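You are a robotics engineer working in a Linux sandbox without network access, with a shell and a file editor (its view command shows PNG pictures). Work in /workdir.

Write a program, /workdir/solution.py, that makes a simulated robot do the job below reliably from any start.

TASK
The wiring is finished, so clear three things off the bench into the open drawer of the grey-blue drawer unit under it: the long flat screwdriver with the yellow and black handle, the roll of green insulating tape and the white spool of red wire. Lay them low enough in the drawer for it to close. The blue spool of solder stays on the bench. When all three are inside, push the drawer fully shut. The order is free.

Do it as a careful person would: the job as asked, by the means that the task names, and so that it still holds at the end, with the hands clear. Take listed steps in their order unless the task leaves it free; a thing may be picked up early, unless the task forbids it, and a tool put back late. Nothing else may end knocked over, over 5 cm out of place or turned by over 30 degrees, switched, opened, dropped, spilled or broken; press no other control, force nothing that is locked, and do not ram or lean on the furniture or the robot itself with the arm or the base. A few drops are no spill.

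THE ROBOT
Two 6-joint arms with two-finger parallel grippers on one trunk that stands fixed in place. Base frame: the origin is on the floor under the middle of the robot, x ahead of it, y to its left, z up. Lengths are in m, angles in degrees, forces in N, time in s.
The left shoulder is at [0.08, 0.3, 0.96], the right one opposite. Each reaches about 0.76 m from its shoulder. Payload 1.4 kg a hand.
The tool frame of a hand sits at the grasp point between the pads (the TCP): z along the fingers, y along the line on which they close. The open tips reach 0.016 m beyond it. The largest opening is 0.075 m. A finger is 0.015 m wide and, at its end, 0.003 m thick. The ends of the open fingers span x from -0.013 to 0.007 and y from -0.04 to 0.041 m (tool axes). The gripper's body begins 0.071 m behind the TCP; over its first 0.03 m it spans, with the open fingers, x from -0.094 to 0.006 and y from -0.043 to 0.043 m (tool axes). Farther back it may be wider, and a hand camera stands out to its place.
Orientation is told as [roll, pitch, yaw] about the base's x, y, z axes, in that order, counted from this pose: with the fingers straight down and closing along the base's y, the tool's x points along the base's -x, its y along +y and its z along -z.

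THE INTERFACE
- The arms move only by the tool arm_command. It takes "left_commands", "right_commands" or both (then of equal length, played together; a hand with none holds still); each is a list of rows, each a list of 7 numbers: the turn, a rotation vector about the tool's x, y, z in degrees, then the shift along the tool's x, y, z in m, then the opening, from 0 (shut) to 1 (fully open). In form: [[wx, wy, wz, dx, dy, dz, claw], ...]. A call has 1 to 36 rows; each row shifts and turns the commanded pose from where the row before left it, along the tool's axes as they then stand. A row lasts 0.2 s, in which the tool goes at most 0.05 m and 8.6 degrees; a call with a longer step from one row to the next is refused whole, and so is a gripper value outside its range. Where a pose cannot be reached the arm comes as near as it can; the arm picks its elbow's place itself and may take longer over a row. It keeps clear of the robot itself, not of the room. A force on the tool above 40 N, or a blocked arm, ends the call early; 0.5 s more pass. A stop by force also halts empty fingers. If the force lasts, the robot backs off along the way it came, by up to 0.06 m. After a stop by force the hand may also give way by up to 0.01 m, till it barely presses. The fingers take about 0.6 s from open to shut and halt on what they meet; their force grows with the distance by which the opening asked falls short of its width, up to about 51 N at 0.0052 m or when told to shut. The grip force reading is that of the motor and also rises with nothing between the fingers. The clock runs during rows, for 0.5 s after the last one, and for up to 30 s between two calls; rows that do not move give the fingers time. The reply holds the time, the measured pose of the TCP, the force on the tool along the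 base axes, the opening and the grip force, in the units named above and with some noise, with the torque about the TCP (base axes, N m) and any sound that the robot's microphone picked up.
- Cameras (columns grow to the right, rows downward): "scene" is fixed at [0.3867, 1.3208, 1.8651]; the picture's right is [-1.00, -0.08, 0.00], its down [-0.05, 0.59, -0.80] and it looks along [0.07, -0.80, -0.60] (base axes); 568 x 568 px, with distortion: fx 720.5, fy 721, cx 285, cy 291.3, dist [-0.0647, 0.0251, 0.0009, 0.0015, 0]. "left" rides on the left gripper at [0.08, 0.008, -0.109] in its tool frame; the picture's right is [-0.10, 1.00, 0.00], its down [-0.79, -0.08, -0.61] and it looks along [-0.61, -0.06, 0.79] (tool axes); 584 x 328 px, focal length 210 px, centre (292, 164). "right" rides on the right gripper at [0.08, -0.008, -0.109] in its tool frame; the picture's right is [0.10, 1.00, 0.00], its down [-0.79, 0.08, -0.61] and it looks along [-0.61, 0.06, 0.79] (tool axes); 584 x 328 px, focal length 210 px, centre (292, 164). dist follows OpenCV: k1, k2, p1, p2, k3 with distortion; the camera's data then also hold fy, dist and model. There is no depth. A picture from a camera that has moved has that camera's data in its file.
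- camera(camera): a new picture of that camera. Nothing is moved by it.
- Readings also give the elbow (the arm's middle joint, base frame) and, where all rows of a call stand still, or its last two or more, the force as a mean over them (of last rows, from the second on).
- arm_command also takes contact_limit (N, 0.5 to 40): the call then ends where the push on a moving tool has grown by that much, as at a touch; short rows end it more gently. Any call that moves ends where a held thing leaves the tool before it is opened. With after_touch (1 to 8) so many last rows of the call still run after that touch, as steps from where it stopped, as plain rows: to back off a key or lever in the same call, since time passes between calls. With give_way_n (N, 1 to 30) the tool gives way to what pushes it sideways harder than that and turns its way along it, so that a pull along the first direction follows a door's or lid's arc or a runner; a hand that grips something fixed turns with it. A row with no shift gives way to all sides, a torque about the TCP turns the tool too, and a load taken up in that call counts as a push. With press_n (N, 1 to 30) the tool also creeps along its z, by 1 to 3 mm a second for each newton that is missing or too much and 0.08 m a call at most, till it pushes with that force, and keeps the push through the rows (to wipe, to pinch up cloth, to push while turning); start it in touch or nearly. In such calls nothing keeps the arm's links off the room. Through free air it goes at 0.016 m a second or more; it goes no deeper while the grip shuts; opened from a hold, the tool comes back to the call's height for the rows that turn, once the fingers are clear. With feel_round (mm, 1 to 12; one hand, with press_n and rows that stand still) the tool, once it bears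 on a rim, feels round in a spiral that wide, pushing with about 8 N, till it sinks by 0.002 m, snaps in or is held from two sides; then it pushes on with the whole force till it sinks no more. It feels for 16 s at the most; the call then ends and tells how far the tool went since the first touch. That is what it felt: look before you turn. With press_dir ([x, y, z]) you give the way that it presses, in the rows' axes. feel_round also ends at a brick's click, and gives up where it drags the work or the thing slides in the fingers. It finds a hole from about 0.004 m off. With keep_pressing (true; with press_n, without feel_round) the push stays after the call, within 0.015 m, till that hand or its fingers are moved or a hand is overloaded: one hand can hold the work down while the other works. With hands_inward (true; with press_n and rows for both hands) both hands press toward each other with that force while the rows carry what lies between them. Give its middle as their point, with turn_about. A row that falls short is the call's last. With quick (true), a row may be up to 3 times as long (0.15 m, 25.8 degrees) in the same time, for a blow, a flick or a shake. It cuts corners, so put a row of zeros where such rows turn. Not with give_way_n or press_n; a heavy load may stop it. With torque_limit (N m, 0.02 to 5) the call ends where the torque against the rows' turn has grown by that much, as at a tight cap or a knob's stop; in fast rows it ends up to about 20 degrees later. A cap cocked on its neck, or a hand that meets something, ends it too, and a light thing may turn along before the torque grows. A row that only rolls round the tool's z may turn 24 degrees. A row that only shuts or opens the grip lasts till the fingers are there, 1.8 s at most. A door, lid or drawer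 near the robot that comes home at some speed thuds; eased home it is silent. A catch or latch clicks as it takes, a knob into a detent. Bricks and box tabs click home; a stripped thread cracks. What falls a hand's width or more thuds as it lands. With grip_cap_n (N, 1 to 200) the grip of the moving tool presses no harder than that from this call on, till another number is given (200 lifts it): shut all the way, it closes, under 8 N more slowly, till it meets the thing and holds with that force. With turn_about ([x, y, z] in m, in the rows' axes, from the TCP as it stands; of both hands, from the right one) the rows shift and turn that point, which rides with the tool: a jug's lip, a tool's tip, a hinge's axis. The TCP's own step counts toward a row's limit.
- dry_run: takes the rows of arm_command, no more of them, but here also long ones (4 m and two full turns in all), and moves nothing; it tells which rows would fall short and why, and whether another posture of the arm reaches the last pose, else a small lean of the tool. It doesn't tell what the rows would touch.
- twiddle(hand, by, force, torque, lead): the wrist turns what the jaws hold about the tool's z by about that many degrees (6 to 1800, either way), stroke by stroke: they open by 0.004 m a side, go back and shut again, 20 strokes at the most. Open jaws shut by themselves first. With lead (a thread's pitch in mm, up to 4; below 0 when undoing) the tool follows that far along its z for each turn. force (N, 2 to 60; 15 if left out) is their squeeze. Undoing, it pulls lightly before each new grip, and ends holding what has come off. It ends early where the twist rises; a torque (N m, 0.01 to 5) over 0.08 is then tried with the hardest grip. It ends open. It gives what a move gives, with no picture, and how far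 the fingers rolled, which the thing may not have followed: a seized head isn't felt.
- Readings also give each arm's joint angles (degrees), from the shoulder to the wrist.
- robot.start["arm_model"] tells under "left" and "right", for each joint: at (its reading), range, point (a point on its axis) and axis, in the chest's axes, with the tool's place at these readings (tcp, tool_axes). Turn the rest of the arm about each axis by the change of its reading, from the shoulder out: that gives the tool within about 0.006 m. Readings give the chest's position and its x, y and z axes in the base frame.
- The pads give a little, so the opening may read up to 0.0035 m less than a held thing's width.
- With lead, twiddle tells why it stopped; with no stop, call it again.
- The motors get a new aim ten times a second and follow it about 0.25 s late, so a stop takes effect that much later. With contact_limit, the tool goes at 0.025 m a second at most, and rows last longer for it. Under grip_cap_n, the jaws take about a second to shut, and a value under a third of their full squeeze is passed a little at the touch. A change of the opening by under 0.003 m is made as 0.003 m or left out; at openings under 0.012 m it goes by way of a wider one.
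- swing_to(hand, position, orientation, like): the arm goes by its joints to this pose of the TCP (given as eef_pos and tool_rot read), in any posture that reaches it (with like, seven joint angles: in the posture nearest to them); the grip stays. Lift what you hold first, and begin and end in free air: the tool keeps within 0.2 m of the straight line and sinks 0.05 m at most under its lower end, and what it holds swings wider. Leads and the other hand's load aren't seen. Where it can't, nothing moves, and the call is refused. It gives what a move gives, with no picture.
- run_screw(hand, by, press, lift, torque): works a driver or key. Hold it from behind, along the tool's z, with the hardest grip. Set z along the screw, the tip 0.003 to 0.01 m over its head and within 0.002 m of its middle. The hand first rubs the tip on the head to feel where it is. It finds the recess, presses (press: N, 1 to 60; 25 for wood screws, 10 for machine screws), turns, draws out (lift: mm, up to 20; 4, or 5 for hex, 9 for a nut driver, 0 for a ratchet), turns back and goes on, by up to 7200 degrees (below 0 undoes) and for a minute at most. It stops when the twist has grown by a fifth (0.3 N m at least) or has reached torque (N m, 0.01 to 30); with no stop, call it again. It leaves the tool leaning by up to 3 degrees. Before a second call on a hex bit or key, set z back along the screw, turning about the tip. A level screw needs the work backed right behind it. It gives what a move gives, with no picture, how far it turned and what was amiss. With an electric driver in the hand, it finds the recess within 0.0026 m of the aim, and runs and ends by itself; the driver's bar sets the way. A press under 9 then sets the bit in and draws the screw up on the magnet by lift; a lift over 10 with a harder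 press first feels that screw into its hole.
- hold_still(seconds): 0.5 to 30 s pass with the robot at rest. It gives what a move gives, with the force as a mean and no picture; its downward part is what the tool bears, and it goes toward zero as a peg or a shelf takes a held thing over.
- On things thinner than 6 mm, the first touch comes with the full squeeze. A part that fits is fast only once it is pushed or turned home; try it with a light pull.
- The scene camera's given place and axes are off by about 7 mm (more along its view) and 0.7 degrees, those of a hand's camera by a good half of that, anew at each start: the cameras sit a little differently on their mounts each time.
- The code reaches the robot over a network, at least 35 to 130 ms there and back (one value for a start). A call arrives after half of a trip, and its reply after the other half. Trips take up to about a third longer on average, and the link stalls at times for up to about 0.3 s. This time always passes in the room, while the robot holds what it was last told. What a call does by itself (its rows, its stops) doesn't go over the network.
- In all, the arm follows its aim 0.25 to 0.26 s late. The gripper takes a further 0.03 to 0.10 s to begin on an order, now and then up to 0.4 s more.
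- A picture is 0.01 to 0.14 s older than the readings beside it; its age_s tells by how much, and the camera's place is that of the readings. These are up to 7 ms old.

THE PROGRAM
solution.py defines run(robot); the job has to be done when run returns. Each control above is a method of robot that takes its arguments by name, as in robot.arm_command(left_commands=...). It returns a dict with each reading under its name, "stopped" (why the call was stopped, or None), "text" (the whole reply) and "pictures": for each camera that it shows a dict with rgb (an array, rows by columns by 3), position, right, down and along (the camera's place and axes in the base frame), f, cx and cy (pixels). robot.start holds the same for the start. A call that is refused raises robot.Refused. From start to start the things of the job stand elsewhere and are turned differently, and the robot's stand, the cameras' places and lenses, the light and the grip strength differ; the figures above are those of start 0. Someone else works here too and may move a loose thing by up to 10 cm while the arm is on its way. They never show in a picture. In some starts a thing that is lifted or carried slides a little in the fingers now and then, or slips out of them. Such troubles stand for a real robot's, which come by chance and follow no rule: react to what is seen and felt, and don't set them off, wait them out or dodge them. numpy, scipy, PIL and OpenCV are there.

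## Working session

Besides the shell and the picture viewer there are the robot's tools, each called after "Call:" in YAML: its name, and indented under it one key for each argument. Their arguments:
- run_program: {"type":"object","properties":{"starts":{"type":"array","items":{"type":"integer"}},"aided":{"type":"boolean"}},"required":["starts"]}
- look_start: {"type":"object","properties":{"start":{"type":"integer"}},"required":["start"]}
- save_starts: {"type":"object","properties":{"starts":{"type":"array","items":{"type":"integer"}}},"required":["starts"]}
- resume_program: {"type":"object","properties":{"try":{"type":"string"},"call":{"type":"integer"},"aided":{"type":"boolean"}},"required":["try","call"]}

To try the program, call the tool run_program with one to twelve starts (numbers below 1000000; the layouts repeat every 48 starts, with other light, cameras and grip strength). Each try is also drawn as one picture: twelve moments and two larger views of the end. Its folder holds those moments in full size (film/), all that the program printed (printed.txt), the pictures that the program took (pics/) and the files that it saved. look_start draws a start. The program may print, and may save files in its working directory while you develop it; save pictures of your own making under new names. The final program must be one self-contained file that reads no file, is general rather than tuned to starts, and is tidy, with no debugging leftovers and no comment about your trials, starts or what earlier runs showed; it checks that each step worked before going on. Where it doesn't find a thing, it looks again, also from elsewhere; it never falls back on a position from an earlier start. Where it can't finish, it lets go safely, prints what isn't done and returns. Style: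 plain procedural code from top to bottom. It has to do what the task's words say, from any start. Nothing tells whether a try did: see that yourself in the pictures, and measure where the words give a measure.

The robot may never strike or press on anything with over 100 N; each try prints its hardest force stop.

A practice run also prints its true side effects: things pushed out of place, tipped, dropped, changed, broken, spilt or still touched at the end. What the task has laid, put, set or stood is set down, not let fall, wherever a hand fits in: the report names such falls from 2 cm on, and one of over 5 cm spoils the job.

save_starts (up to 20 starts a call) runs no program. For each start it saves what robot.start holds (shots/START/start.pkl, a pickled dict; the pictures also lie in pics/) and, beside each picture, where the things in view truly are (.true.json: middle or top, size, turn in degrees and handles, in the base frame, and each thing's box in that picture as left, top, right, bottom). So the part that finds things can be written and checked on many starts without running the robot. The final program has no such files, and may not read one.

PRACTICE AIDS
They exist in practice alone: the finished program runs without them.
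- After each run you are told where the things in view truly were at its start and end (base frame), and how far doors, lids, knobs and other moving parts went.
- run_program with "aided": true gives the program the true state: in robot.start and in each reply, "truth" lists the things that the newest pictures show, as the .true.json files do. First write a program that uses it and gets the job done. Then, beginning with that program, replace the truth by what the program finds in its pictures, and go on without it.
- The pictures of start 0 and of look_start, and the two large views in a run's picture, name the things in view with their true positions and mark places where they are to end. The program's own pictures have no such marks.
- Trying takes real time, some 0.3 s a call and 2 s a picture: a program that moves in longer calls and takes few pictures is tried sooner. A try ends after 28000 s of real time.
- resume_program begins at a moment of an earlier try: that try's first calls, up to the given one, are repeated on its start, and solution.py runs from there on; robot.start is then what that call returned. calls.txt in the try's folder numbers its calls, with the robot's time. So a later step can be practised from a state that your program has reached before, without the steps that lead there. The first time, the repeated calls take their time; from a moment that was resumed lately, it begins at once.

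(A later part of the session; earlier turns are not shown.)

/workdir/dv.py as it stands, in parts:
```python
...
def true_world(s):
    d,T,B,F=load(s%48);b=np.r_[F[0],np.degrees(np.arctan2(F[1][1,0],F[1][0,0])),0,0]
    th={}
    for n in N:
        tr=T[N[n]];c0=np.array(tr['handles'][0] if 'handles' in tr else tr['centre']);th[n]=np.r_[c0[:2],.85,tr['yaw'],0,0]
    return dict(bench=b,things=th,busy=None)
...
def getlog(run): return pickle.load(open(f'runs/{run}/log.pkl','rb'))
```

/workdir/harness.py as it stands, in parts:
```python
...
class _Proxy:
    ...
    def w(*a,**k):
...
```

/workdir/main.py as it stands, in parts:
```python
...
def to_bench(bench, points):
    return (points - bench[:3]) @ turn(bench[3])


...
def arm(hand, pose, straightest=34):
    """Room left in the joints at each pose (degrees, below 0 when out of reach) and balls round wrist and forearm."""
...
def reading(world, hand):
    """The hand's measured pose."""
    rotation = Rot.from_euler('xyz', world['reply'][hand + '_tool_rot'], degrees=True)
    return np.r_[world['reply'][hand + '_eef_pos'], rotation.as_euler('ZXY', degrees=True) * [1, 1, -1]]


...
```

```bash
cd /workdir && awk '/^store screwdriver/{p=1} p' runs/040_start167/trace.txt | cut -c1-260 | head -34; grep "^best_storing screwdriver" runs/040_start167/trace.txt | tail -1; echo ======; awk '/FORCED/{p=1} p' runs/040_start145/trace.txt | cut -c1-150 | awk '/^lay_again/{q=1} q' | head -48
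```

```text
store screwdriver {hold:(0.012,0.019) width:0.032 opening:0.056 score:0.025 hand:right grasp:[0.605 -0.102 0.869 -11 15 30] merit:0.016 way:<(4, 6)> form:screwdriver state:[0.443 -0.135 0.503 110 0 -0]}
  #196 t360.6 r move [0.587 -0.093 0.947 -11 15 31] off [-7, -1, -21] [0, -2, -2] F[-1, -1, -2] w31.8 g31 elb54
  #197 t365.3 r move [0.398 -0.127 0.925 110 0 30] off [-4, -2, -2] [0, 0, -1] F[-2, -1, -2] w31.0 g34 elb90
  #198 t368.5 r move [0.398 -0.127 0.615 110 0 30] off [-4, -2, 0] [0, 0, -1] F[-5, 0, 3] w31.0 g35 elb103
  #199 t370.4 r move [0.440 -0.127 0.563 110 0 30] off [-3, -2, 0] [0, 0, -1] F[-5, -1, 3] w31.0 g34 elb84
  set_down right 0.032 [0.440 -0.127 0.522 110 0 30] [0.000 -0.020 0.000 0 0 0]
    #200 t371.4 r move [0.440 -0.127 0.554 110 0 30] off [-4, -2, 0] [0, 0, -1] F[-3, 0, 3] w31.0 g34 elb82
    #201 t372.2 r move [0.440 -0.127 0.549 110 0 30] off [-5, -2, 0] [0, 0, -1] F[-5, -1, 5] w31.0 g35 elb81
    #202 t373.0 r move [0.440 -0.127 0.544 110 0 30] off [-5, -3, 0] [0, 0, -1] F[-7, -1, 6] w31.0 g34 elb81
    #203 >> ['the right forearm leant on something, up to 6 N']
    #203 t373.8 r move [0.440 -0.127 0.539 110 0 30] off [-4, -3, 0] [0, 0, -1] F[-6, -1, 5] w31.0 g34 elb80
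    #204 >> ['the right forearm leant on something, up to 12 N']
    #204 t374.6 r move [0.440 -0.127 0.534 110 0 30] off [-5, -3, 4] [0, 0, -1] F[-9, -3, 8] w31.0 g35 elb80
    #205 >> ['the right forearm leant on something, up to 22 N', 'stopped in row 1 (right hand): the arm was blocked; the commanded pose is now the measured one']
    #205 t375.7 r move [0.433 -0.130 0.533 110 1 29] off [0, 0, 0] [0, 0, 0] F[4, 2, -4] w31.0 g34 elb78 STOPPED
    #206 t376.6 r move [0.433 -0.130 0.540 110 1 29] off [-6, -2, -7] [0, 1, 0] F[4, -1, -6] w31.0 g34 elb80
    #207 t377.6 r move [0.433 -0.130 0.540 110 1 29] off [-6, -2, -6] [0, 1, 0] F[2, 1, -3] w46.0 g0 elb80
    #208 t379.4 r move [0.436 -0.137 0.594 110 1 29] off [-1, -1, -3] [0, 0, 0] F[3, 1, -4] w46.0 g0 elb87
  -> None
  #209 picture 56 right
  #210 t380.7 r move [0.398 -0.127 0.615 110 0 30] off [-3, -4, -1] [0, 0, 0] F[3, 0, -4] w46.0 g0 elb102
  #211 picture 57 right
  see screwdriver ([0.436 -0.137 0.498 111 4 2],0.805) err [5, 9, -5] 3 tilt22
  see screwdriver ([0.439 -0.135 0.503 111 4 2],0.893) err [8, 11, 0] 3 tilt22
-> None
shut_drawer {left:1 right:-1}
  plan_push  -> {score:0.035 hand:right start:[0.284 -0.260 0.557 90 -0 15] first:[0.319 -0.260 0.557 90 -0 15] last:[0.558 -0.263 0.550 90 -55 30]} (0.5s)
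  #212 >> ['the right forearm leant on something, up to 13 N']
  #212 t384.4 r move [0.398 -0.127 0.925 110 0 30] off [-4, -5, -4] [0, 0, 0] F[0, -1, -3] w46.0 g0 elb90
  #213 t386.3 r move [0.284 -0.260 0.925 90 0 15] off [2, -1, 1] [0, 0, 1] F[5, 0, 0] w0.0 g34 elb124
  #214 t389.6 r move [0.284 -0.260 0.557 90 -0 15] off [5, 2, 3] [0, -1, 1] F[0, 1, 4] w0.0 g34 elb134
  #215 t390.4 r move [0.279 -0.262 0.554 90 0 15] off [5, 3, 2] [0, -1, 1] F[1, 0, 3] w0.0 g34 elb134
  #216 t392.0 r move [0.319 -0.260 0.557 90 -0 15] off [-15, 1, -2] [0, 2, 1] F[-3, 2, 1] w0.0 g34 elb128
  #217 t393.4 r move [0.350 -0.260 0.556 90 -8 17] off [-39, 0, -1] [-1, 8, 1] F[-3, 2, 6] w0.0 g34 elb128
best_storing screwdriver -> {hold:(0.012,0.019) width:0.032 opening:0.056 score:0.025 hand:right grasp:[0.605 -0.102 0.869 -11 15 30] merit:0.016 way:<(4, 6)> form:screwdriver state:[0.443 -0.135 0.503 110 0 -0]} (1.6s)
======
lay_again tape
  best_storing tape -> {hold:(0,0.019) width:0.062 opening:0.075 score:0.029 hand:left grasp:[0.359 0.337 0.522 30 0 15] merit:0.008 way:<(4, 6)> form
  take tape {hold:(0,0.019) width:0.062 opening:0.075 score:0.029 hand:left grasp:[0.359 0.337 0.522 30 0 15] merit:0.008 way:<(4, 6)> form:tape state
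    #44 t82.5 l move [0.342 0.263 0.925 60 0 25] off [-3, 0, -5] [0, 1, 0] F[-3, 3, -4] w0.0 g30 elb118
    #45 t84.4 l move [0.341 0.326 0.925 30 0 15] off [-3, -1, -1] [0, 0, 0] F[-1, -1, -1] w75.0 g0 elb118
    #46 t87.2 l move [0.341 0.326 0.619 30 0 15] off [-1, 0, 3] [0, 0, 0] F[-2, -1, 6] w75.0 g0 elb133
    #47 picture 15 left
    see tape ([0.363 0.334 0.498 -3 2 -1],0.911) err [2, 1, -5]
    see tape on edge ([0.355 0.328 0.478 20 -2 4],0.410) err [-6, -5, -25]
    see tape ([0.363 0.334 0.498 -3 2 -1],0.911) err [2, 1, -5]
    #48 t89.8 l move [0.354 0.328 0.548 30 0 15] off [0, 0, 2] [0, 0, 0] F[0, -1, 3] w75.0 g0 elb121
    #49 picture 16 left
    see tape ([0.361 0.333 0.499 -8 2 -1],0.913) err [0, 0, -4]
    #50 t91.3 l move [0.360 0.333 0.516 30 0 15] off [1, 0, 3] [0, 0, 0] F[-1, -2, 4] w75.0 g0 elb114
    #51 picture 17 left
    see tape ([0.360 0.332 0.500 -9 2 -1],0.910) err [-1, -1, -3]
    #52 t92.9 l move [0.360 0.333 0.516 30 0 15] off [4, 0, 3] [0, 0, 1] F[0, -1, 3] w59.6 g22 elb114
  -> True
  store tape {hold:(0,0.019) width:0.062 opening:0.075 score:0.029 hand:left grasp:[0.359 0.337 0.522 30 0 15] merit:0.008 way:<(4, 6)> form:tape stat
    #53 t95.3 l move [0.345 0.322 0.616 30 -0 16] off [-2, 1, -4] [0, 0, 0] F[1, 1, -5] w59.6 g22 elb132
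    #54 t98.6 l move [0.345 0.322 0.925 30 -0 16] off [-4, -1, -4] [0, 0, -1] F[-2, 1, -4] w59.6 g23 elb117
    #55 t101.7 l move [0.322 0.301 0.925 -50 0 15] off [0, 2, -1] [0, 0, 0] F[0, 1, -1] w59.6 g22 elb120
    #56 t104.9 l move [0.322 0.301 0.615 -50 0 15] off [-2, 2, 2] [0, 0, 0] F[-1, 1, 3] w59.6 g23 elb136
    #57 t106.7 l move [0.344 0.323 0.563 -50 0 15] off [0, 0, 3] [0, 0, 0] F[-2, -1, 4] w59.6 g22 elb125
    set_down left 0.062 [0.344 0.323 0.522 -50 0 15] [0.014 -0.014 0.000 0 0 0]
      #58 t107.8 l move [0.344 0.323 0.554 -50 0 15] off [-1, 0, 3] [0, 0, 0] F[0, 0, 3] w59.6 g22 elb123
      #59 t108.6 l move [0.344 0.323 0.549 -50 0 15] off [-1, 0, 3] [0, 0, 0] F[0, -1, 3] w59.6 g22 elb122
      #60 t109.4 l move [0.344 0.323 0.544 -50 0 15] off [-1, 0, 3] [0, 0, 0] F[0, 0, 5] w59.6 g23 elb122
      #61 t110.2 l move [0.344 0.323 0.539 -50 0 15] off [-1, 0, 3] [0, 0, 0] F[-1, -2, 2] w59.6 g23 elb121
      #62 t111.0 l move [0.344 0.323 0.534 -50 0 15] off [0, 0, 3] [0, 0, 0] F[-1, -1, 4] w59.6 g22 elb120
      #63 t111.9 l move [0.344 0.323 0.529 -50 0 15] off [0, 0, 3] [0, 0, 0] F[0, 0, 2] w59.6 g22 elb119
      #64 t112.7 l move [0.344 0.323 0.524 -50 0 15] off [-1, 0, 3] [0, 0, 0] F[-1, 0, 3] w59.6 g22 elb119
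      #65 t113.5 l move [0.344 0.323 0.519 -50 0 15] off [0, 0, 3] [0, 0, 0] F[0, -1, 3] w59.6 g22 elb118
      #66 t114.3 l move [0.344 0.323 0.514 -50 0 15] off [2, 0, 6] [0, 0, 0] F[-1, -1, 6] w59.6 g22 elb117
      #67 t115.2 l move [0.344 0.323 0.509 -50 0 15] off [1, 0, 10] [0, 0, 0] F[-4, 0, 14] w59.6 g22 elb117
      #68 t116.0 l move [0.344 0.323 0.516 -50 0 15] off [2, 0, 4] [0, 0, 0] F[0, -1, 5] w59.6 g23 elb117
      #69 t117.0 l move [0.344 0.323 0.516 -50 0 15] off [4, 0, 4] [0, 0, 0] F[2, 0, 2] w74.5 g0 elb117
      #70 t118.8 l move [0.341 0.326 0.570 -50 0 15] off [-3, -1, -3] [0, 0, 0] F[1, -1, -4] w74.5 g0 elb126
    -> None
    #71 picture 18 left
    #72 t120.4 l move [0.322 0.301 0.615 -50 0 15] off [-2, 1, -2] [0, 0, 0] F[1, 2, -4] w74.5 g0 elb136
    #73 picture 19 left
    see tape ([0.343 0.324 0.499 -65 1 -2],0.872) err [-2, -1, -4]
    see tape ([0.343 0.322 0.498 -47 0 -2],0.864) err [-2, -3, -5]
  -> None
-> None
best_storing spool -> None (0.0s)
best_storing screwdriver -> {hold:(0.012,0.019) width:0.032 opening:0.056 score:0.034 hand:left grasp:[0.577 0.420 0.869 -36 5 30] merit:0.019 way:<(4
```

```bash
cd /workdir && cat > t58.py <<'E'
exec(open('dv.py').read())
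np.set_printoptions(suppress=True,precision=3,linewidth=150)
L=getlog('040_start167');w=true_world(167);b=w['bench'];print(b)
for k in (56,57):
    t,c,r=L[k];R=r['reading'];print(t,R['time_s'],R['right_joint angles'],R['right_elbow'],R['right_eef_pos'])
    p=reading(dict(reply=R),'right');room,links=arm('right',p);print(room);print(np.c_[links,to_bench(b,links[:,:3])])
E
python t58.py; grep -n "leant" runs/*/trace.txt | cut -c1-150 | head; ls runs/040_start167/film; grep -n "^20[3-5] " runs/040_start167/calls.txt
```

```text
[ 0.275 -0.12   0.     0.     0.     0.   ]
56 store screwdriver 379.4 [17.7, 72.5, 0.0, 86.9, 23.1, 61.4, -92.8] [0.319, -0.217, 1.0391] [0.4345, -0.1376, 0.5901]
17.000622433182784
[[ 0.481 -0.167  0.756  0.042  0.206 -0.047  0.756]
 [ 0.512 -0.157  0.754  0.042  0.237 -0.037  0.754]
 [ 0.454 -0.175  0.794  0.042  0.179 -0.055  0.794]
 [ 0.455 -0.175  0.831  0.042  0.18  -0.055  0.831]
 [ 0.428 -0.183  0.872  0.042  0.153 -0.063  0.872]
 [ 0.401 -0.192  0.914  0.042  0.126 -0.072  0.914]
 [ 0.374 -0.201  0.956  0.042  0.099 -0.081  0.956]
 [ 0.346 -0.209  0.997  0.042  0.071 -0.089  0.997]
 [ 0.319 -0.218  1.039  0.042  0.044 -0.098  1.039]]
57 store screwdriver 380.7 [20.1, 63.6, 0.0, 102.5, 14.1, 60.4, -90.1] [0.3011, -0.2121, 1.0768] [0.3952, -0.1305, 0.6135]
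19.80947949661504
[[ 0.439 -0.162  0.78   0.042  0.164 -0.042  0.78 ]
 [ 0.47  -0.15   0.779  0.042  0.195 -0.03   0.779]
 [ 0.411 -0.172  0.817  0.042  0.136 -0.052  0.817]
 [ 0.411 -0.172  0.854  0.042  0.136 -0.052  0.854]
 [ 0.389 -0.18   0.898  0.042  0.114 -0.06   0.898]
 [ 0.367 -0.188  0.943  0.042  0.092 -0.068  0.943]
 [ 0.345 -0.196  0.988  0.042  0.07  -0.076  0.988]
 [ 0.323 -0.204  1.032  0.042  0.048 -0.084  1.032]
 [ 0.301 -0.212  1.077  0.042  0.026 -0.092  1.077]]
runs/040_start167/trace.txt:412:    #203 >> ['the right forearm leant on something, up to 6 N']
runs/040_start167/trace.txt:414:    #204 >> ['the right forearm leant on something, up to 12 N']
runs/040_start167/trace.txt:416:    #205 >> ['the right forearm leant on something, up to 22 N', 'stopped in row 1 (right hand): the arm was blocked; 
runs/040_start167/trace.txt:430:  #212 >> ['the right forearm leant on something, up to 13 N']
00_0s.png
01_21s.png
02_50s.png
03_67s.png
04_83s.png
05_109s.png
06_139s.png
07_178s.png
08_220s.png
09_263s.png
10_343s.png
11_418s.png
203:203 373.8 s arm_command
204:204 374.6 s arm_command
205:205 375.7 s arm_command
```

```bash
cd /workdir && cp solution.py /tmp/keep.py && cat > solution.py <<'E'
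def run(robot):
    r=robot.camera(camera='scene')
    robot.camera(camera='left');robot.camera(camera='right')
    r=robot.hold_still(seconds=.5)
    print(r['text'])
E
echo
```

```text
(no output)
```

Call:
resume_program:
  try: "040_start167"
  call: 204
  aided: true

```text
start 167: the program ran to its end; ended at 376 s after 4 calls; force stops 0; side effects: flat screwdriver is still touched; insulating tape was dropped, not set down; spool red was dropped, not set down; insulating tape was let fall 39 cm into its place; spool of red wire was let fall 39 cm into its place; picture: runs/041_start167/film.png
truly, at the start (base frame, m): flat screwdriver middle [0.64, 0.023, 0.865], turned -82.0 degrees; second drawer inside top [0.548, -0.12, 0.503], turned -90.0 degrees; insulating tape middle [0.653, 0.223, 0.859], turned 100.0 degrees; spool of red wire middle [0.664, -0.234, 0.864], turned -100.0 degrees; second drawer middle [0.491, -0.12, 0.511], slid to 0.25 (shut 0.0, open 0.395); new brass piezo disc middle [0.805, 0.12, 0.85], turned -90.0 degrees
truly, at the end (base frame, m): flat screwdriver middle [0.419, -0.088, 0.535], turned 108.0 degrees; second drawer inside top [0.548, -0.12, 0.503], turned -90.0 degrees; insulating tape middle [0.452, -0.028, 0.512], turned 32.0 degrees; spool of red wire middle [0.428, -0.225, 0.517], turned -129.0 degrees; second drawer middle [0.491, -0.12, 0.511], slid to 0.25 (shut 0.0, open 0.395); top drawer middle [0.741, -0.12, 0.616], slid to 0.0 (shut 0.0, open 0.395); third drawer middle [0.741, -0.12, 0.405], slid to 0.0 (shut 0.0, open 0.395); bottom drawer middle [0.733, -0.12, 0.227], slid to 0.0 (shut 0.0, open 0.395)
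truly, parts that move: second drawer slides from 0 (shut) to 395 (open) mm: 250 at the start, 250 to 250 on the way, 250 at the end; top drawer slides from 0 (shut) to 395 (open) mm: 0 at the start, 0 to 0 on the way, 0 at the end; glue gun trigger turns from 0 (shut) to 24 (open) degrees: -0 at the start, -0 to -0 on the way, -0 at the end; amplifier power key slides from 0 (shut) to 1 (open) mm: -0 at the start, -0 to -0 on the way, -0 at the end; third drawer slides from 0 (shut) to 395 (open) mm: 0 at the start, 0 to 0 on the way, 0 at the end; amplifier gain knob turns from 0 (shut) to 270 (open) degrees: 0 at the start, 0 to 0 on the way, 0 at the end; bottom drawer slides from 0 (shut) to 395 (open) mm: 0 at the start, 0 to 0 on the way, 0 at the end
time_s: 376.1
left_eef_pos: [0.1795, 0.5608, 0.9885]
left_tool_rot: [0.2, -0.4, 64.9]
left_force: [0.3, -1.2, -0.5]
left_mean force: [-0.33, -1.12, -0.07]
left_wrist_torque: [0.0, 0.02, -0.03]
left_width: 0.0
left_grasp_force: 45.8
left_joint angles: [-65.3, 12.5, 0.0, 88.6, 78.5, 90.2, -0.4]
left_elbow: [0.0918, 0.37, 1.218]
right_eef_pos: [0.4351, -0.1294, 0.5381]
right_tool_rot: [0.5, -28.9, 109.9]
right_force: [-9.9, -1.5, 7.4]
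right_mean force: [-9.15, -1.94, 7.49]
right_wrist_torque: [-0.05, -0.01, -0.01]
right_width: 0.031
right_grasp_force: 34.7
right_joint angles: [18.6, 82.6, 0.0, 79.5, 19.1, 61.1, -91.7]
right_elbow: [0.3271, -0.21, 0.994]
the right forearm leant on something, up to 12 N
chest position: [-0.0004, -0.0, 0.9601]
chest axes: [[1.0, 0.0, 0.0004], [0.0, 1.0, 0.0], [-0.0004, 0.0, 1.0]]
```

```bash
cd /workdir && cp main_v3.py solution.py; ls runs/041_start167 runs/041_start167/pics runs/041_start167/film
```

```text
runs/041_start167:
calls.txt
film
film.png
pics
printed.txt
solution.py

runs/041_start167/film:
00_0s.png
01_31s.png
02_50s.png
03_73s.png
04_89s.png
05_117s.png
06_139s.png
07_178s.png
08_216s.png
09_272s.png
10_321s.png
11_376s.png

runs/041_start167/pics:
243_scene.json
243_scene.png
244_left.json
244_left.png
245_right.json
245_right.png
```

```bash
cd /workdir && ls && cat main.py | sed -n 1,420p
```

```text
act_old.py
after.txt
along0.pkl
along1.pkl
bak1
before.txt
brief.sh
common.py
devlib.py
drop.py
dv.py
e1.py
e10.py
e11.py
e12.py
e13.py
e14.py
e2.py
e3.py
e4.py
e5.py
e6.py
e7.py
e8.py
e9.py
eq.py
exp.py
fallen.py
fit0.py
flip.pkl
grip0.py
harness.py
k1.py
kin.py
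m0.txt
m1.txt
m2.txt
main.py
main_dbg.py
main_v1.py
main_v2.py
main_v3.py
main_wip.py
mc.py
mc2.py
mk.sh
mkdrop.sh
o0.txt
o1.txt
off.py
offs.py
old_main.py
osc.py
p1.py
p2.py
p3.py
p4.py
p5.py
p6.py
p7.py
pick.py
pics
pulls.py
runs
sd.sh
seg.sh
sh2.py
sh3.py
sh4.py
sheet.py
shots
showlog.py
slips.py
solution.py
st1.py
start0
sub.py
summ.py
t1.py
t2.py
t20.py
t21.py
t22.py
t23.py
t24.py
t25.py
t3.py
t30.py
t31.py
t32.py
t33.py
t34.py
t35.py
t36.py
t37.py
t4.py
t40.py
t41.py
t42.py
t43.py
t44.py
t45.py
t46.py
t5.py
t50.py
t51.py
t52.py
t53.py
t54.py
t55.py
t56.py
t57.py
t58.py
t6.py
t7.py
t8.py
tab.py
tab2.py
tr.sh
"""Clears the screwdriver, the tape and the spool of wire into the open drawer and pushes the drawer shut.

The furniture and the things are found by fitting their outlines to the pictures. Each move is picked from a grid of
candidates by its clearance and the arm's reach, and is corrected by the hand's camera on the way.

A pose of a hand is (x, y, z, heading, bank, tilt); tilt leans the fingers toward the heading, bank to the side.
A state of a thing is (x, y, z of its support, yaw, and the camera's own error in tip about x and y).
Lengths are in m and angles in degrees.
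"""
import itertools
from collections import Counter

import cv2
import numpy as np
from scipy.spatial.transform import Rotation as Rot

UP = np.array([0, 0, 1.])
UPWARD = np.array([0, 0, 1, 0, 0, 0])

# The robot. Boxes are (low corner, high corner).
SIDE = {'left': 1, 'right': -1}
UPPER_ARM, FOREARM, WRIST_LINK, HAND_LENGTH, HAND_OFFSET = .264, .2523, .0738, .1665, .0435
FINGERS_DOWN = np.diag([-1., 1, -1])
FULL_OPENING = .075
CAMERA = np.array([.08, 0, -.109])
FINGER_SECTIONS = [(.016, -.006, .0007, .0027), (-.012, -.029, .0013, .0085),
                   (-.045, -.07, .002, .027), (-.066, -.09, .002, .028)]
TRUNK = [((-.075, -.44, .78), (.174, .44, .85)), ((-.09, -.09, 0), (.09, .09, .8))]

# The furniture, in the bench's frame: the origin lies on the ground under the open drawer's handle, x points inward.
BENCH_Z, FLOOR_Z, TRAVEL = .85, .503, .25
UNIT_BELOW = ((.290, -.211, .05), (.75, .211, .575))
UNIT_ABOVE = ((.288, -.211, .575), (.75, .211, .695))
DRAWER_FLOOR = ((.070, -.1655, .495), (.476, .1655, FLOOR_Z))
DRAWER_WALLS = [((.057, -.178, .495), (.476, -.1655, .546)), ((.057, .1655, .495), (.476, .178, .546)),
                ((.057, -.178, .495), (.070, .178, .546))]
DRAWER_FRONT = ((.0405, -.206, .469), (.057, .206, .572))
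HANDLE = ((-.006, -.085, .513), (.041, .085, .527))
HANDLE_ABOVE = ((.244, -.085, .619), (.29, .085, .633))
BENCH_TOP = ((.245, -.331, .829), (.92, 1.20, BENCH_Z))
BACK_OF_BENCH = ((.56, -.331, BENCH_Z), (.92, 1.20, .90))
FURNITURE = [(UNIT_BELOW, 'blue'), *((box, 'pale') for box in [DRAWER_FLOOR] + DRAWER_WALLS),
             (DRAWER_FRONT, 'blue'), (UNIT_ABOVE, 'blue'), (BENCH_TOP, 'wood')]

# The things, in each form in which they can lie. A screwdriver that has fallen may be propped on the drawer's rim, at
# about these slopes. A part is a colour and (place along the axis, radius) pairs.
PROPPED = {'screwdriver propped': 12, 'screwdriver propped high': 22}
FLAT, LONG = ['tape', 'spool'], ['screwdriver', *PROPPED]
FORMS = {'tape': ['tape', 'tape on edge'], 'spool': ['spool', 'spool on edge'], 'screwdriver': LONG}
PARTS = {
    'tape': [('green', (0, .031), (.0195, .031)), ('card', (.0195, .0215))],
    'spool': [('white', (0, .0305), (.002, .0305)), ('red', (.002, .024), (.026, .024)),
              ('white', (.026, .0305), (.028, .0305)), ('steel', (.028, .008))],
    **dict.fromkeys(LONG, [('yellow', (-.043, .008), (-.041, .0146), (-.029, .0163)),
                           ('black', (-.029, .0163), (.009, .016), (.035, .0123)),
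                           ('yellow', (.035, .0123), (.055, .0136), (.060, .009)),
                           ('steel', (.060, .0032), (.151, .0032)), ('black', (.151, .0035), (.167, .003))]),
    'tape on edge': [('card', (-.0097, .0215)), ('green', (-.0097, .031), (.0097, .031)), ('card', (.0097, .0215))],
    'spool on edge': [('steel', (-.014, .008)), ('white', (-.014, .0305), (-.012, .0305)),
                      ('red', (-.012, .024), (.012, .024)),
                      ('white', (.012, .0305), (.014, .0305)), ('steel', (.014, .008))]}
HEIGHT = {'tape': .019, 'spool': .028, 'screwdriver': .031}
WIDTH = {'tape': .062, 'spool': .061, 'tape on edge': .019, 'spool on edge': .028}
COLOURS = dict(ground=(95, 95, 92), wood=(225, 190, 158), blue=(68, 82, 100), pale=(155, 155, 158),
               green=(60, 140, 65), card=(205, 180, 145), red=(90, 28, 28), white=(210, 210, 210),
               yellow=(232, 202, 75), black=(58, 58, 60), steel=(125, 120, 120))
HUE_AND_SATURATION = {'tape': (105, 150, .35), 'spool': (-14, 11, .42), 'screwdriver': (42, 68, .38)}

# How they are handled. A grip's hold tells how far along the thing it is taken, and how high.
BY_HANDLE = dict(hold=(.012, .019), width=.032, opening=.056)
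BY_COLLAR = dict(hold=(.042, .018), width=.026, opening=.044)
BY_NECK = dict(hold=(.09, .011), width=.0064, opening=.03)
BY_SHAFT = [dict(hold=(along, .011), width=.0064, opening=.044) for along in (.09, .115, .14)]
GRIP_N = {'tape': 25, 'spool': 25, 'screwdriver': 35}
CORNERS = {'tape': (.15, .104, FLOOR_Z), 'spool': (.15, -.104, FLOOR_Z)}
PRESS_SPOTS = {'tape': [(.027, 0), (.036, 0), (0, .026), (0, -.026)],
               'spool': [(.032, 0), (.004, 0), (-.01, 0), (-.021, 0)],
               'screwdriver': [(.018, .015), (.008, .015), (.008, .04)]}
SEARCH_SPOTS = [(.4, .06, BENCH_Z), (.4, .34, BENCH_Z), (.4, -.2, BENCH_Z), (.18, -.08, FLOOR_Z), (.18, .08, FLOOR_Z)]
BOWS = [-.6, -.45, -.32, -.22, -.14, -.07, 0, .07, .14, .22, .32, .45]
CARRY_Z, HOVER, GOOD_GRASP, GOOD_PLAN = .925, .08, .008, .021
ROUNDS, RETRIES, RETAKES = 50, 6, 6


# Geometry

def wrap(angle):
    return (angle + 180) % 360 - 180


def turn(yaw):
    return Rot.from_rotvec(np.outer(yaw, UP), degrees=True).as_matrix().reshape(np.shape(yaw) + (3, 3))


def grid(*values):
    """All combinations of the values, one in each row."""
    return np.stack(np.meshgrid(*values, indexing='ij'), -1).reshape(-1, len(values)).astype(float)


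def line(a, b, count):
    return np.linspace(a, b, count, axis=-2)


def axes(pose):
    """The tool's axes, as columns, at each pose."""
    angles = (pose[..., 3:] * [1, 1, -1]).reshape(-1, 3)
    return Rot.from_euler('ZXY', angles, degrees=True).as_matrix().reshape(pose.shape[:-1] + (3, 3)) @ FINGERS_DOWN


def raised(pose, height):
    return pose + height * UPWARD


def backed(pose, distance):
    """The pose, drawn back along the fingers."""
    return np.concatenate([pose[..., :3] - distance * axes(pose)[..., 2], pose[..., 3:]], -1)


def hovering(grasp):
    return raised(backed(grasp, HOVER), .02)


def aloft(pose):
    """The pose, raised above the bench if it is lower."""
    return raised(pose, np.maximum(CARRY_Z - pose[..., 2:3], 0))


def level_step(yaw, distance):
    """The change of pose that goes so far in a level direction."""
    return np.r_[distance * turn(yaw)[:, 0], 0, 0, 0]


def shoulder(hand):
    """The point about which an arm swings."""
    return np.array([.06, .3 * SIDE[hand], .96])


def bearing(hand, spot):
    """Direction and distance of a spot from a shoulder, seen from above."""
    x, y = np.moveaxis(spot[..., :2] - shoulder(hand)[:2], -1, 0)
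    return np.degrees(np.arctan2(y, x)), np.hypot(x, y)


def to_room(bench, points):
    return bench[:3] + points @ turn(bench[3]).T


def to_bench(bench, points):
    return (points - bench[:3]) @ turn(bench[3])


def box_points(low, high):
    """Points along the edges of a box."""
    corners = np.array(list(itertools.product(*zip(low, high))))
    return np.vstack([np.linspace(a, b, 40) for a, b in itertools.combinations(corners, 2) if (a != b).sum() == 1])


def rings(*profile):
    """Points on circles round the z axis, one for each (z, radius)."""
    a = np.linspace(0, 2 * np.pi, 48, endpoint=False)
    return np.vstack([np.c_[r * np.cos(a), r * np.sin(a), z + 0 * a] for z, r in profile])


def propped(name, points):
    """Points of a thing that lies level, tipped up about the screwdriver's butt by the slope of this form."""
    butt = np.array([-.032, 0, .016])
    return (points - butt) @ Rot.from_euler('y', PROPPED.get(name, 0), degrees=True).as_matrix() + butt


def lying(name, points):
    """Points round the z axis, laid as the thing lies on its support. Unless it is flat, its axis goes along x."""
    if name in FLAT:
        return points
    dip, height = (1.5, .0165) if name in LONG else (0, .031)
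    return propped(name, points[:, [2, 0, 1]] @ Rot.from_euler('y', -dip, degrees=True).as_matrix() + height * UP)


def thing(name):
    """The thing of which this name is a form."""
    return name.split()[0]


def stored(state):
    return state[2] < (BENCH_Z + FLOOR_Z) / 2


def shifted(name, a, b):
    """How far apart two states of a thing are, its turn counted in where it matters."""
    return np.linalg.norm((a - b)[:2]) + (0 if name in FLAT else .001 * abs(wrap(a[3] - b[3])))


# Seeing

def tones(rgb):
    """Lightness (played down), red against green and green against blue, all on a log scale."""
    return np.log(np.asarray(rgb, np.float32) + 25) @ np.float32([[.1, 1, 0], [.1, -1, 1], [.1, 0, -1]])


def prepare(picture, pivot=None):
    """A brightened, undistorted view. The camera's error is taken as a tip about the pivot, or else about itself."""
    rgb = cv2.convertScaleAbs(picture['rgb'], alpha=np.clip(190 / (np.percentile(picture['rgb'], 97) + 1), 1, 3))
    f, centre = np.array([picture['f'], picture.get('fy', picture['f'])]), np.array([picture['cx'], picture['cy']])
    if 'dist' in picture:
        matrix = np.array([[f[0], 0, centre[0]], [0, f[1], centre[1]], [0, 0, 1]])
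        rgb = cv2.undistort(rgb, matrix, np.array(picture['dist']))
    position = np.array(picture['position'])
    return dict(rgb=rgb, tones=cv2.GaussianBlur(tones(rgb), (0, 0), .7), hidden=np.zeros(rgb.shape[:2], np.uint8),
                f=f, centre=centre, axes=np.array([picture['right'], picture['down'], picture['along']]),
                position=position, fixed=pivot is None, pivot=position if pivot is None else pivot)


def project(view, points):
    """Pixels and depths of points."""
    local = (points - view['position']) @ view['axes'].T
    return view['centre'] + view['f'] * local[..., :2] / np.maximum(local[..., 2:], 1e-3), local[..., 2]


def on_plane(view, pixels, z):
    """The points at this height that show at these pixels."""
    ray = np.insert((pixels - view['centre']) / view['f'], 2, 1, 1) @ view['axes']
    return view['position'] + ray * (z - view['position'][2]) / np.minimum(ray[:, 2:], -1e-3)


def sample(image, pixels):
    pixels = np.float32(pixels)
    return cv2.remap(image, pixels[..., 0], pixels[..., 1], cv2.INTER_LINEAR, borderMode=cv2.BORDER_REPLICATE)


def shown(view, points, state):
    """Pixels and depths of a model's points when it is in this state."""
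    tip = Rot.from_rotvec([state[4], state[5], 0], degrees=True).as_matrix()
    return project(view, (points @ turn(state[3]).T + state[:3] - view['pivot']) @ tip + view['pivot'])


def outline(view, parts, state, ground):
    """Visible points on the outlines of convex parts (the farthest first), their normals and the change of tone."""
    height, width = view['hidden'].shape
    labels, pieces = np.zeros((height, width), np.uint8), [np.zeros((0, 8))]
    for label, (points, _) in enumerate(parts, 1):
        pixels, depth = shown(view, points, state)
        points, pixels, depth = points[depth > .04], pixels[depth > .04], depth[depth > .04]
        if len(points) < 3:
            continue
        hull = cv2.convexHull(np.float32(pixels), returnPoints=False)[:, 0]
        cv2.fillConvexPoly(labels, np.int32(pixels[hull] * 8), label, shift=3)
        following = np.roll(hull, -1)
        side = pixels[following] - pixels[hull]
        length = np.linalg.norm(side, axis=1) + 1e-9
        marks = np.arange(.5, length.sum() - .5, np.clip(length.sum() / 60, 2, 8))
        spot = np.interp(marks, np.r_[0, length.cumsum()], np.arange(len(hull) + 1))
        k, share = spot.astype(int), spot[:, None] % 1
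        near, far = (1 - share) / depth[hull[k], None], share / depth[following[k], None]
        pieces.append(np.c_[(points[hull[k]] * near + points[following[k]] * far) / (near + far),
                            pixels[hull[k]] + share * side[k],
                            side[k, ::-1] * [1, -1] / length[k, None], label + 0 * k])
    rows = np.vstack(pieces)
    rows = rows[((rows[:, 3:5] > 3) & (rows[:, 3:5] < [width - 4, height - 4])).all(1)]
    points, pixels, normals, label = rows[:, :3], rows[:, 3:5], rows[:, 5:7], rows[:, 7]
    inner, outer = (tuple(np.int32(pixels + way * normals + .5).T[::-1]) for way in (-1, 2))
    palette = tones([COLOURS[ground]] + [COLOURS[colour] for _, colour in parts])
    change = palette[labels[inner]] - palette[labels[outer]]
    keep = (labels[inner] == label) & (labels[outer] < label) & change.any(1) & (view['hidden'][outer] == 0)
    return points[keep], normals[keep], change[keep]


def edges(view, pixels, normals, change, span):
    """How far along each normal the expected change of tone lies, and how clear it is (0 to 1)."""
    steps = np.arange(-span - 1, span + 1.1, .5)
    probes = pixels[:, None] + steps[:, None] * normals[:, None]
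    profile = np.einsum('nkc,nc->nk', sample(view['tones'], probes), change / (change ** 2).sum(1, keepdims=True))
    fall = np.maximum(profile[:, :-4] - profile[:, 4:], 0) * (sample(view['hidden'], probes[:, 2:-2]) == 0)
    steps = steps[2:-2]
    best = (fall * np.exp(-.5 * (steps / span) ** 2)).argmax(1)
    weight = fall ** 4 * (abs(steps - steps[best, None]) <= 1) + 1e-12 * (steps == 0)
    return (weight * steps).sum(1) / weight.sum(1), np.minimum(fall[np.arange(len(best)), best] / .35, 1)


def fit(view, parts, guess, spread, ground, spans):
    """Moves a model onto the picture's edges. Gives its state, the share of outline found and the outline's size."""
    state, guess, spread = np.array(guess, float), np.array(guess, float), np.array(spread)
    for span in spans:
        points, normals, change = outline(view, parts, state, ground)
        if len(points) < 12:
            return state, 0, 0
        pixels = shown(view, points, state)[0]
        shift, clear = edges(view, pixels, normals, change, span)
        for _ in range(4):
            now = shown(view, points, state)[0]
            miss = ((now - pixels) * normals).sum(1) - shift
            slope = np.stack([((shown(view, points, state + step)[0] - now) * normals).sum(1) * 100
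                              for step in np.diag(spread) / 100], 1)
            weight = clear ** 2 / (1 + (miss / (.3 * span)) ** 2) * min(1, 60 / len(points))
            state -= spread * np.linalg.solve(slope.T @ (slope * weight[:, None]) + np.eye(6),
                                              slope.T @ (miss * weight) + (state - guess) / spread)
    return state, np.mean(clear * (abs(miss) < .6 * span)), len(points)


def fingers(width, sections):
    """The corners of both fingers in the tool's frame. A section is (z, x of the back, y of both faces)."""
    return [np.array([[x, side * (width / 2 + y), z] for z, back, *ys in sections for x in (back, .007) for y in ys])
            for side in (1, -1)]


def mount_error(picture, pose, width):
    """How far a hand's camera is off its given place (tool axes), judged by the fingertips, and how sure that is."""
    tips = [(points @ axes(pose).T, 'black') for points in fingers(width, FINGER_SECTIONS[:2])]
    spread = [.003, .003, .003, .001, .001, .001]
    state, found, _ = fit(prepare(picture), tips, [*pose[:3], 0, 0, 0], spread, 'wood', (12, 8, 5, 3, 2))
    return (state - pose)[:3] @ axes(pose), found * (1 if width > .05 else .9)


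def hand_view(picture, pose, width, mount):
    """The view from a hand's camera, with its place corrected and the gripper masked out."""
    view = prepare(picture, pose[:3])
    view['position'] = view['position'] - axes(pose) @ mount
    for points in fingers(width, FINGER_SECTIONS) + [box_points((-.094, -.045, -.085), (.007, .045, -.064))]:
        pixels = project(view, points @ axes(pose).T + pose[:3])[0]
        cv2.fillConvexPoly(view['hidden'], cv2.convexHull(np.int32(pixels)), 1)
    view['hidden'] = cv2.dilate(view['hidden'], np.ones((7, 7)))
    return view


def rough_furniture(views):
    """The furniture's likeliest state in each of 14 lanes, from pairs of a bright point and a darker one beside it."""
    pairs = [[(.28, y, BENCH_Z), (.19, y, BENCH_Z)] for y in (-.29, -.22, .25, .35, .45)]
    pairs += [[(x, -.295, BENCH_Z), (x, -.385, BENCH_Z)] for x in (.28, .36, .44, .52)]
    pairs += [[(.28, y, BENCH_Z), (.29, y, .67)] for y in (-.14, 0, .14)]
    pairs += [[(.12, y, .53), (.0, y, .53)] for y in (-.12, .12)]
    pairs += [[(x, .13 * side, .53), (x, .23 * side, .53)] for x in (.11, .18) for side in (1, -1)]
    shifts = grid(np.arange(-.42, .41, .02), np.arange(.05, .55, .02), [0])[:, [1, 0, 2]]
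    yaws = np.arange(-69, 70, 3)
    scores = np.zeros((len(shifts), len(yaws)))
    for view, (k, yaw) in itertools.product(views, enumerate(yaws)):
        pixels, depth = project(view, shifts[:, None] + np.reshape(pairs, (-1, 3)) @ turn(yaw).T)
        inside = (pixels > 0).all(2) & (pixels < view['hidden'].shape[::-1]).all(2)
        seen = inside & (depth > .05) & (sample(view['hidden'], pixels) == 0)
        tone = sample(view['tones'], pixels) @ [3, 1, 1]
        scores[:, k] += ((np.clip(tone[:, ::2] - tone[:, 1::2], -1, .7) - .25) * seen[:, ::2] * seen[:, 1::2]).sum(1)
    states = np.stack(np.broadcast_arrays(*shifts.T[..., None], yaws, 0, 0), -1).reshape(14, -1, 6)
    return states[np.arange(14), scores.reshape(14, -1).argmax(1)]


def fit_furniture(view, guess):
    parts = [(box_points(*box), colour) for box, colour in FURNITURE]
    spread = [.03, .03, .007, 2, .7, .7] if view['fixed'] else [.03, .03, .008, 4, 3, 3]
    return fit(view, parts, guess, spread, 'ground', (20, 14, 10, 7, 5, 3, 2))


def find_furniture(scene, near, wide):
    """The furniture's state, or None. Its place comes from the hands' near views, its turn from the scene camera."""
    guesses = rough_furniture([scene] + near + wide)
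    fits = [max((fit_furniture(view, guess) for guess in guesses), key=lambda f: f[1] * f[2]) for view in near]
    middles = np.array([state[:3] + .15 * turn(state[3])[:, 0] for state, _, _ in fits]) * [1, 1, 0]
    weights = np.array([(found * count) ** 2 * (found > .55) for _, found, count in fits])
    weights *= np.linalg.norm(middles - middles[weights.argmax()], axis=1) < .06
    if not weights.any():
        return None
    middle, yaw = np.average(middles, 0, weights), np.average([state[3] for state, _, _ in fits], 0, weights)
    state, found, _ = fit_furniture(scene, np.r_[middle - .15 * turn(yaw)[:, 0], yaw, 0, 0])
    if found > .35 and abs(state[3] - yaw) < 8:
        yaw = state[3]
    return np.r_[middle - .15 * turn(yaw)[:, 0], yaw, 0, 0]


def patches(view, name, bench, level):
    """The places on the bench or in the drawer that show the thing's telling colour, the largest first."""
    blurred = np.float32(cv2.GaussianBlur(view['rgb'], (0, 0), .7))
    hue, saturation, value = cv2.split(cv2.cvtColor(blurred, cv2.COLOR_RGB2HSV))
    low, high, least = HUE_AND_SATURATION[thing(name)]
    mask = ((hue - low) % 360 < high - low) & (saturation > least) & (saturation * value > 22)
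    _, _, stats, middles = cv2.connectedComponentsWithStats(np.uint8(mask))
    order = [k for k in np.argsort(-stats[:, 4]) if k > 0 and stats[k, 4] >= 3]
    spots = on_plane(view, middles[order], level + (.014 if name in FORMS else .04))
    large = stats[order, 4] * (project(view, spots)[1] / view['f'][0]) ** 2 > 2e-5
    near, far = ((.17, -.40), (.64, .56)) if level == BENCH_Z else ((0, -.23), (.4, .23))
    local = to_bench(bench, spots)[:, :2]
    return spots[large & (local > near).all(1) & (local < far).all(1)][:6]


def guesses_at(view, name, spot, before):
    """The ways (x, y, yaw) in which a thing may lie if its telling colour shows at a spot."""
    if name in FLAT:
        away = (spot - view['position'])[:2]
        return [np.r_[spot[:2] + away / np.linalg.norm(away) * (.018 if name == 'spool' else 0), 0]]
    if name not in LONG:
        return [np.r_[spot[:2], yaw] for yaw in range(0, 180, 20)]
    yaws = np.arange(0, 360, 6)
    to_butt = turn(yaws)[:, None, :, 0] - np.radians(PROPPED.get(name, 0)) * UP
    spokes = project(view, spot + to_butt * np.linspace(.025, .06, 8)[:, None])[0]
    darkest = yaws[(sample(view['tones'], spokes)[..., 0] + sample(view['hidden'], spokes)).sum(1).argmin()]
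    ways = [(darkest, -.038), (darkest - 180, .047)] + ([] if before is None else [(before[3], .047)])
    return [np.r_[spot[:2] - along * turn(yaw)[:2, 0], yaw] for yaw, along in ways]


def locate(view, name, bench, level, before=None):
    """The state of a thing that lies on the bench or in the drawer (as level says), and how well it matches."""
    guesses = [] if before is None else [before[[0, 1, 3]]]
    guesses += [guess for spot in patches(view, name, bench, level) for guess in guesses_at(view, name, spot, before)]
    parts = [(lying(name, rings(*profile)), colour) for colour, *profile in PARTS[name]]
    spread = [.03, .03, .004 if name in LONG else .007, 15, 3, 3]
    if view['fixed']:
        spread = [.03, .03, .001, 15, .01, .01]
    best = None, 0
    for x, y, yaw in guesses:
        to_camera = view['position'] - [x, y, level]
        order = 1 if name in FLAT or to_camera @ turn(yaw)[:, 0] >= 0 else -1
        scale = view['f'][0] / np.linalg.norm(to_camera)
        spans = np.geomspace(np.clip(.012 * scale, 4, 14), np.clip(.0022 * scale, 2, 4), 6).round()
        ground = 'wood' if level == BENCH_Z else 'pale'
        state, found, count = fit(view, parts[::order], [x, y, level, yaw, 0, 0], spread, ground, spans)
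        found *= min(count / 50, 1)
        if before is not None and name not in FLAT and abs(wrap(state[3] - before[3])) > 135:
            if name in LONG:
                found *= .75
            else:
                state[3] = wrap(state[3] + 180)
        if found > best[1]:
            best = state, found
    return best
```

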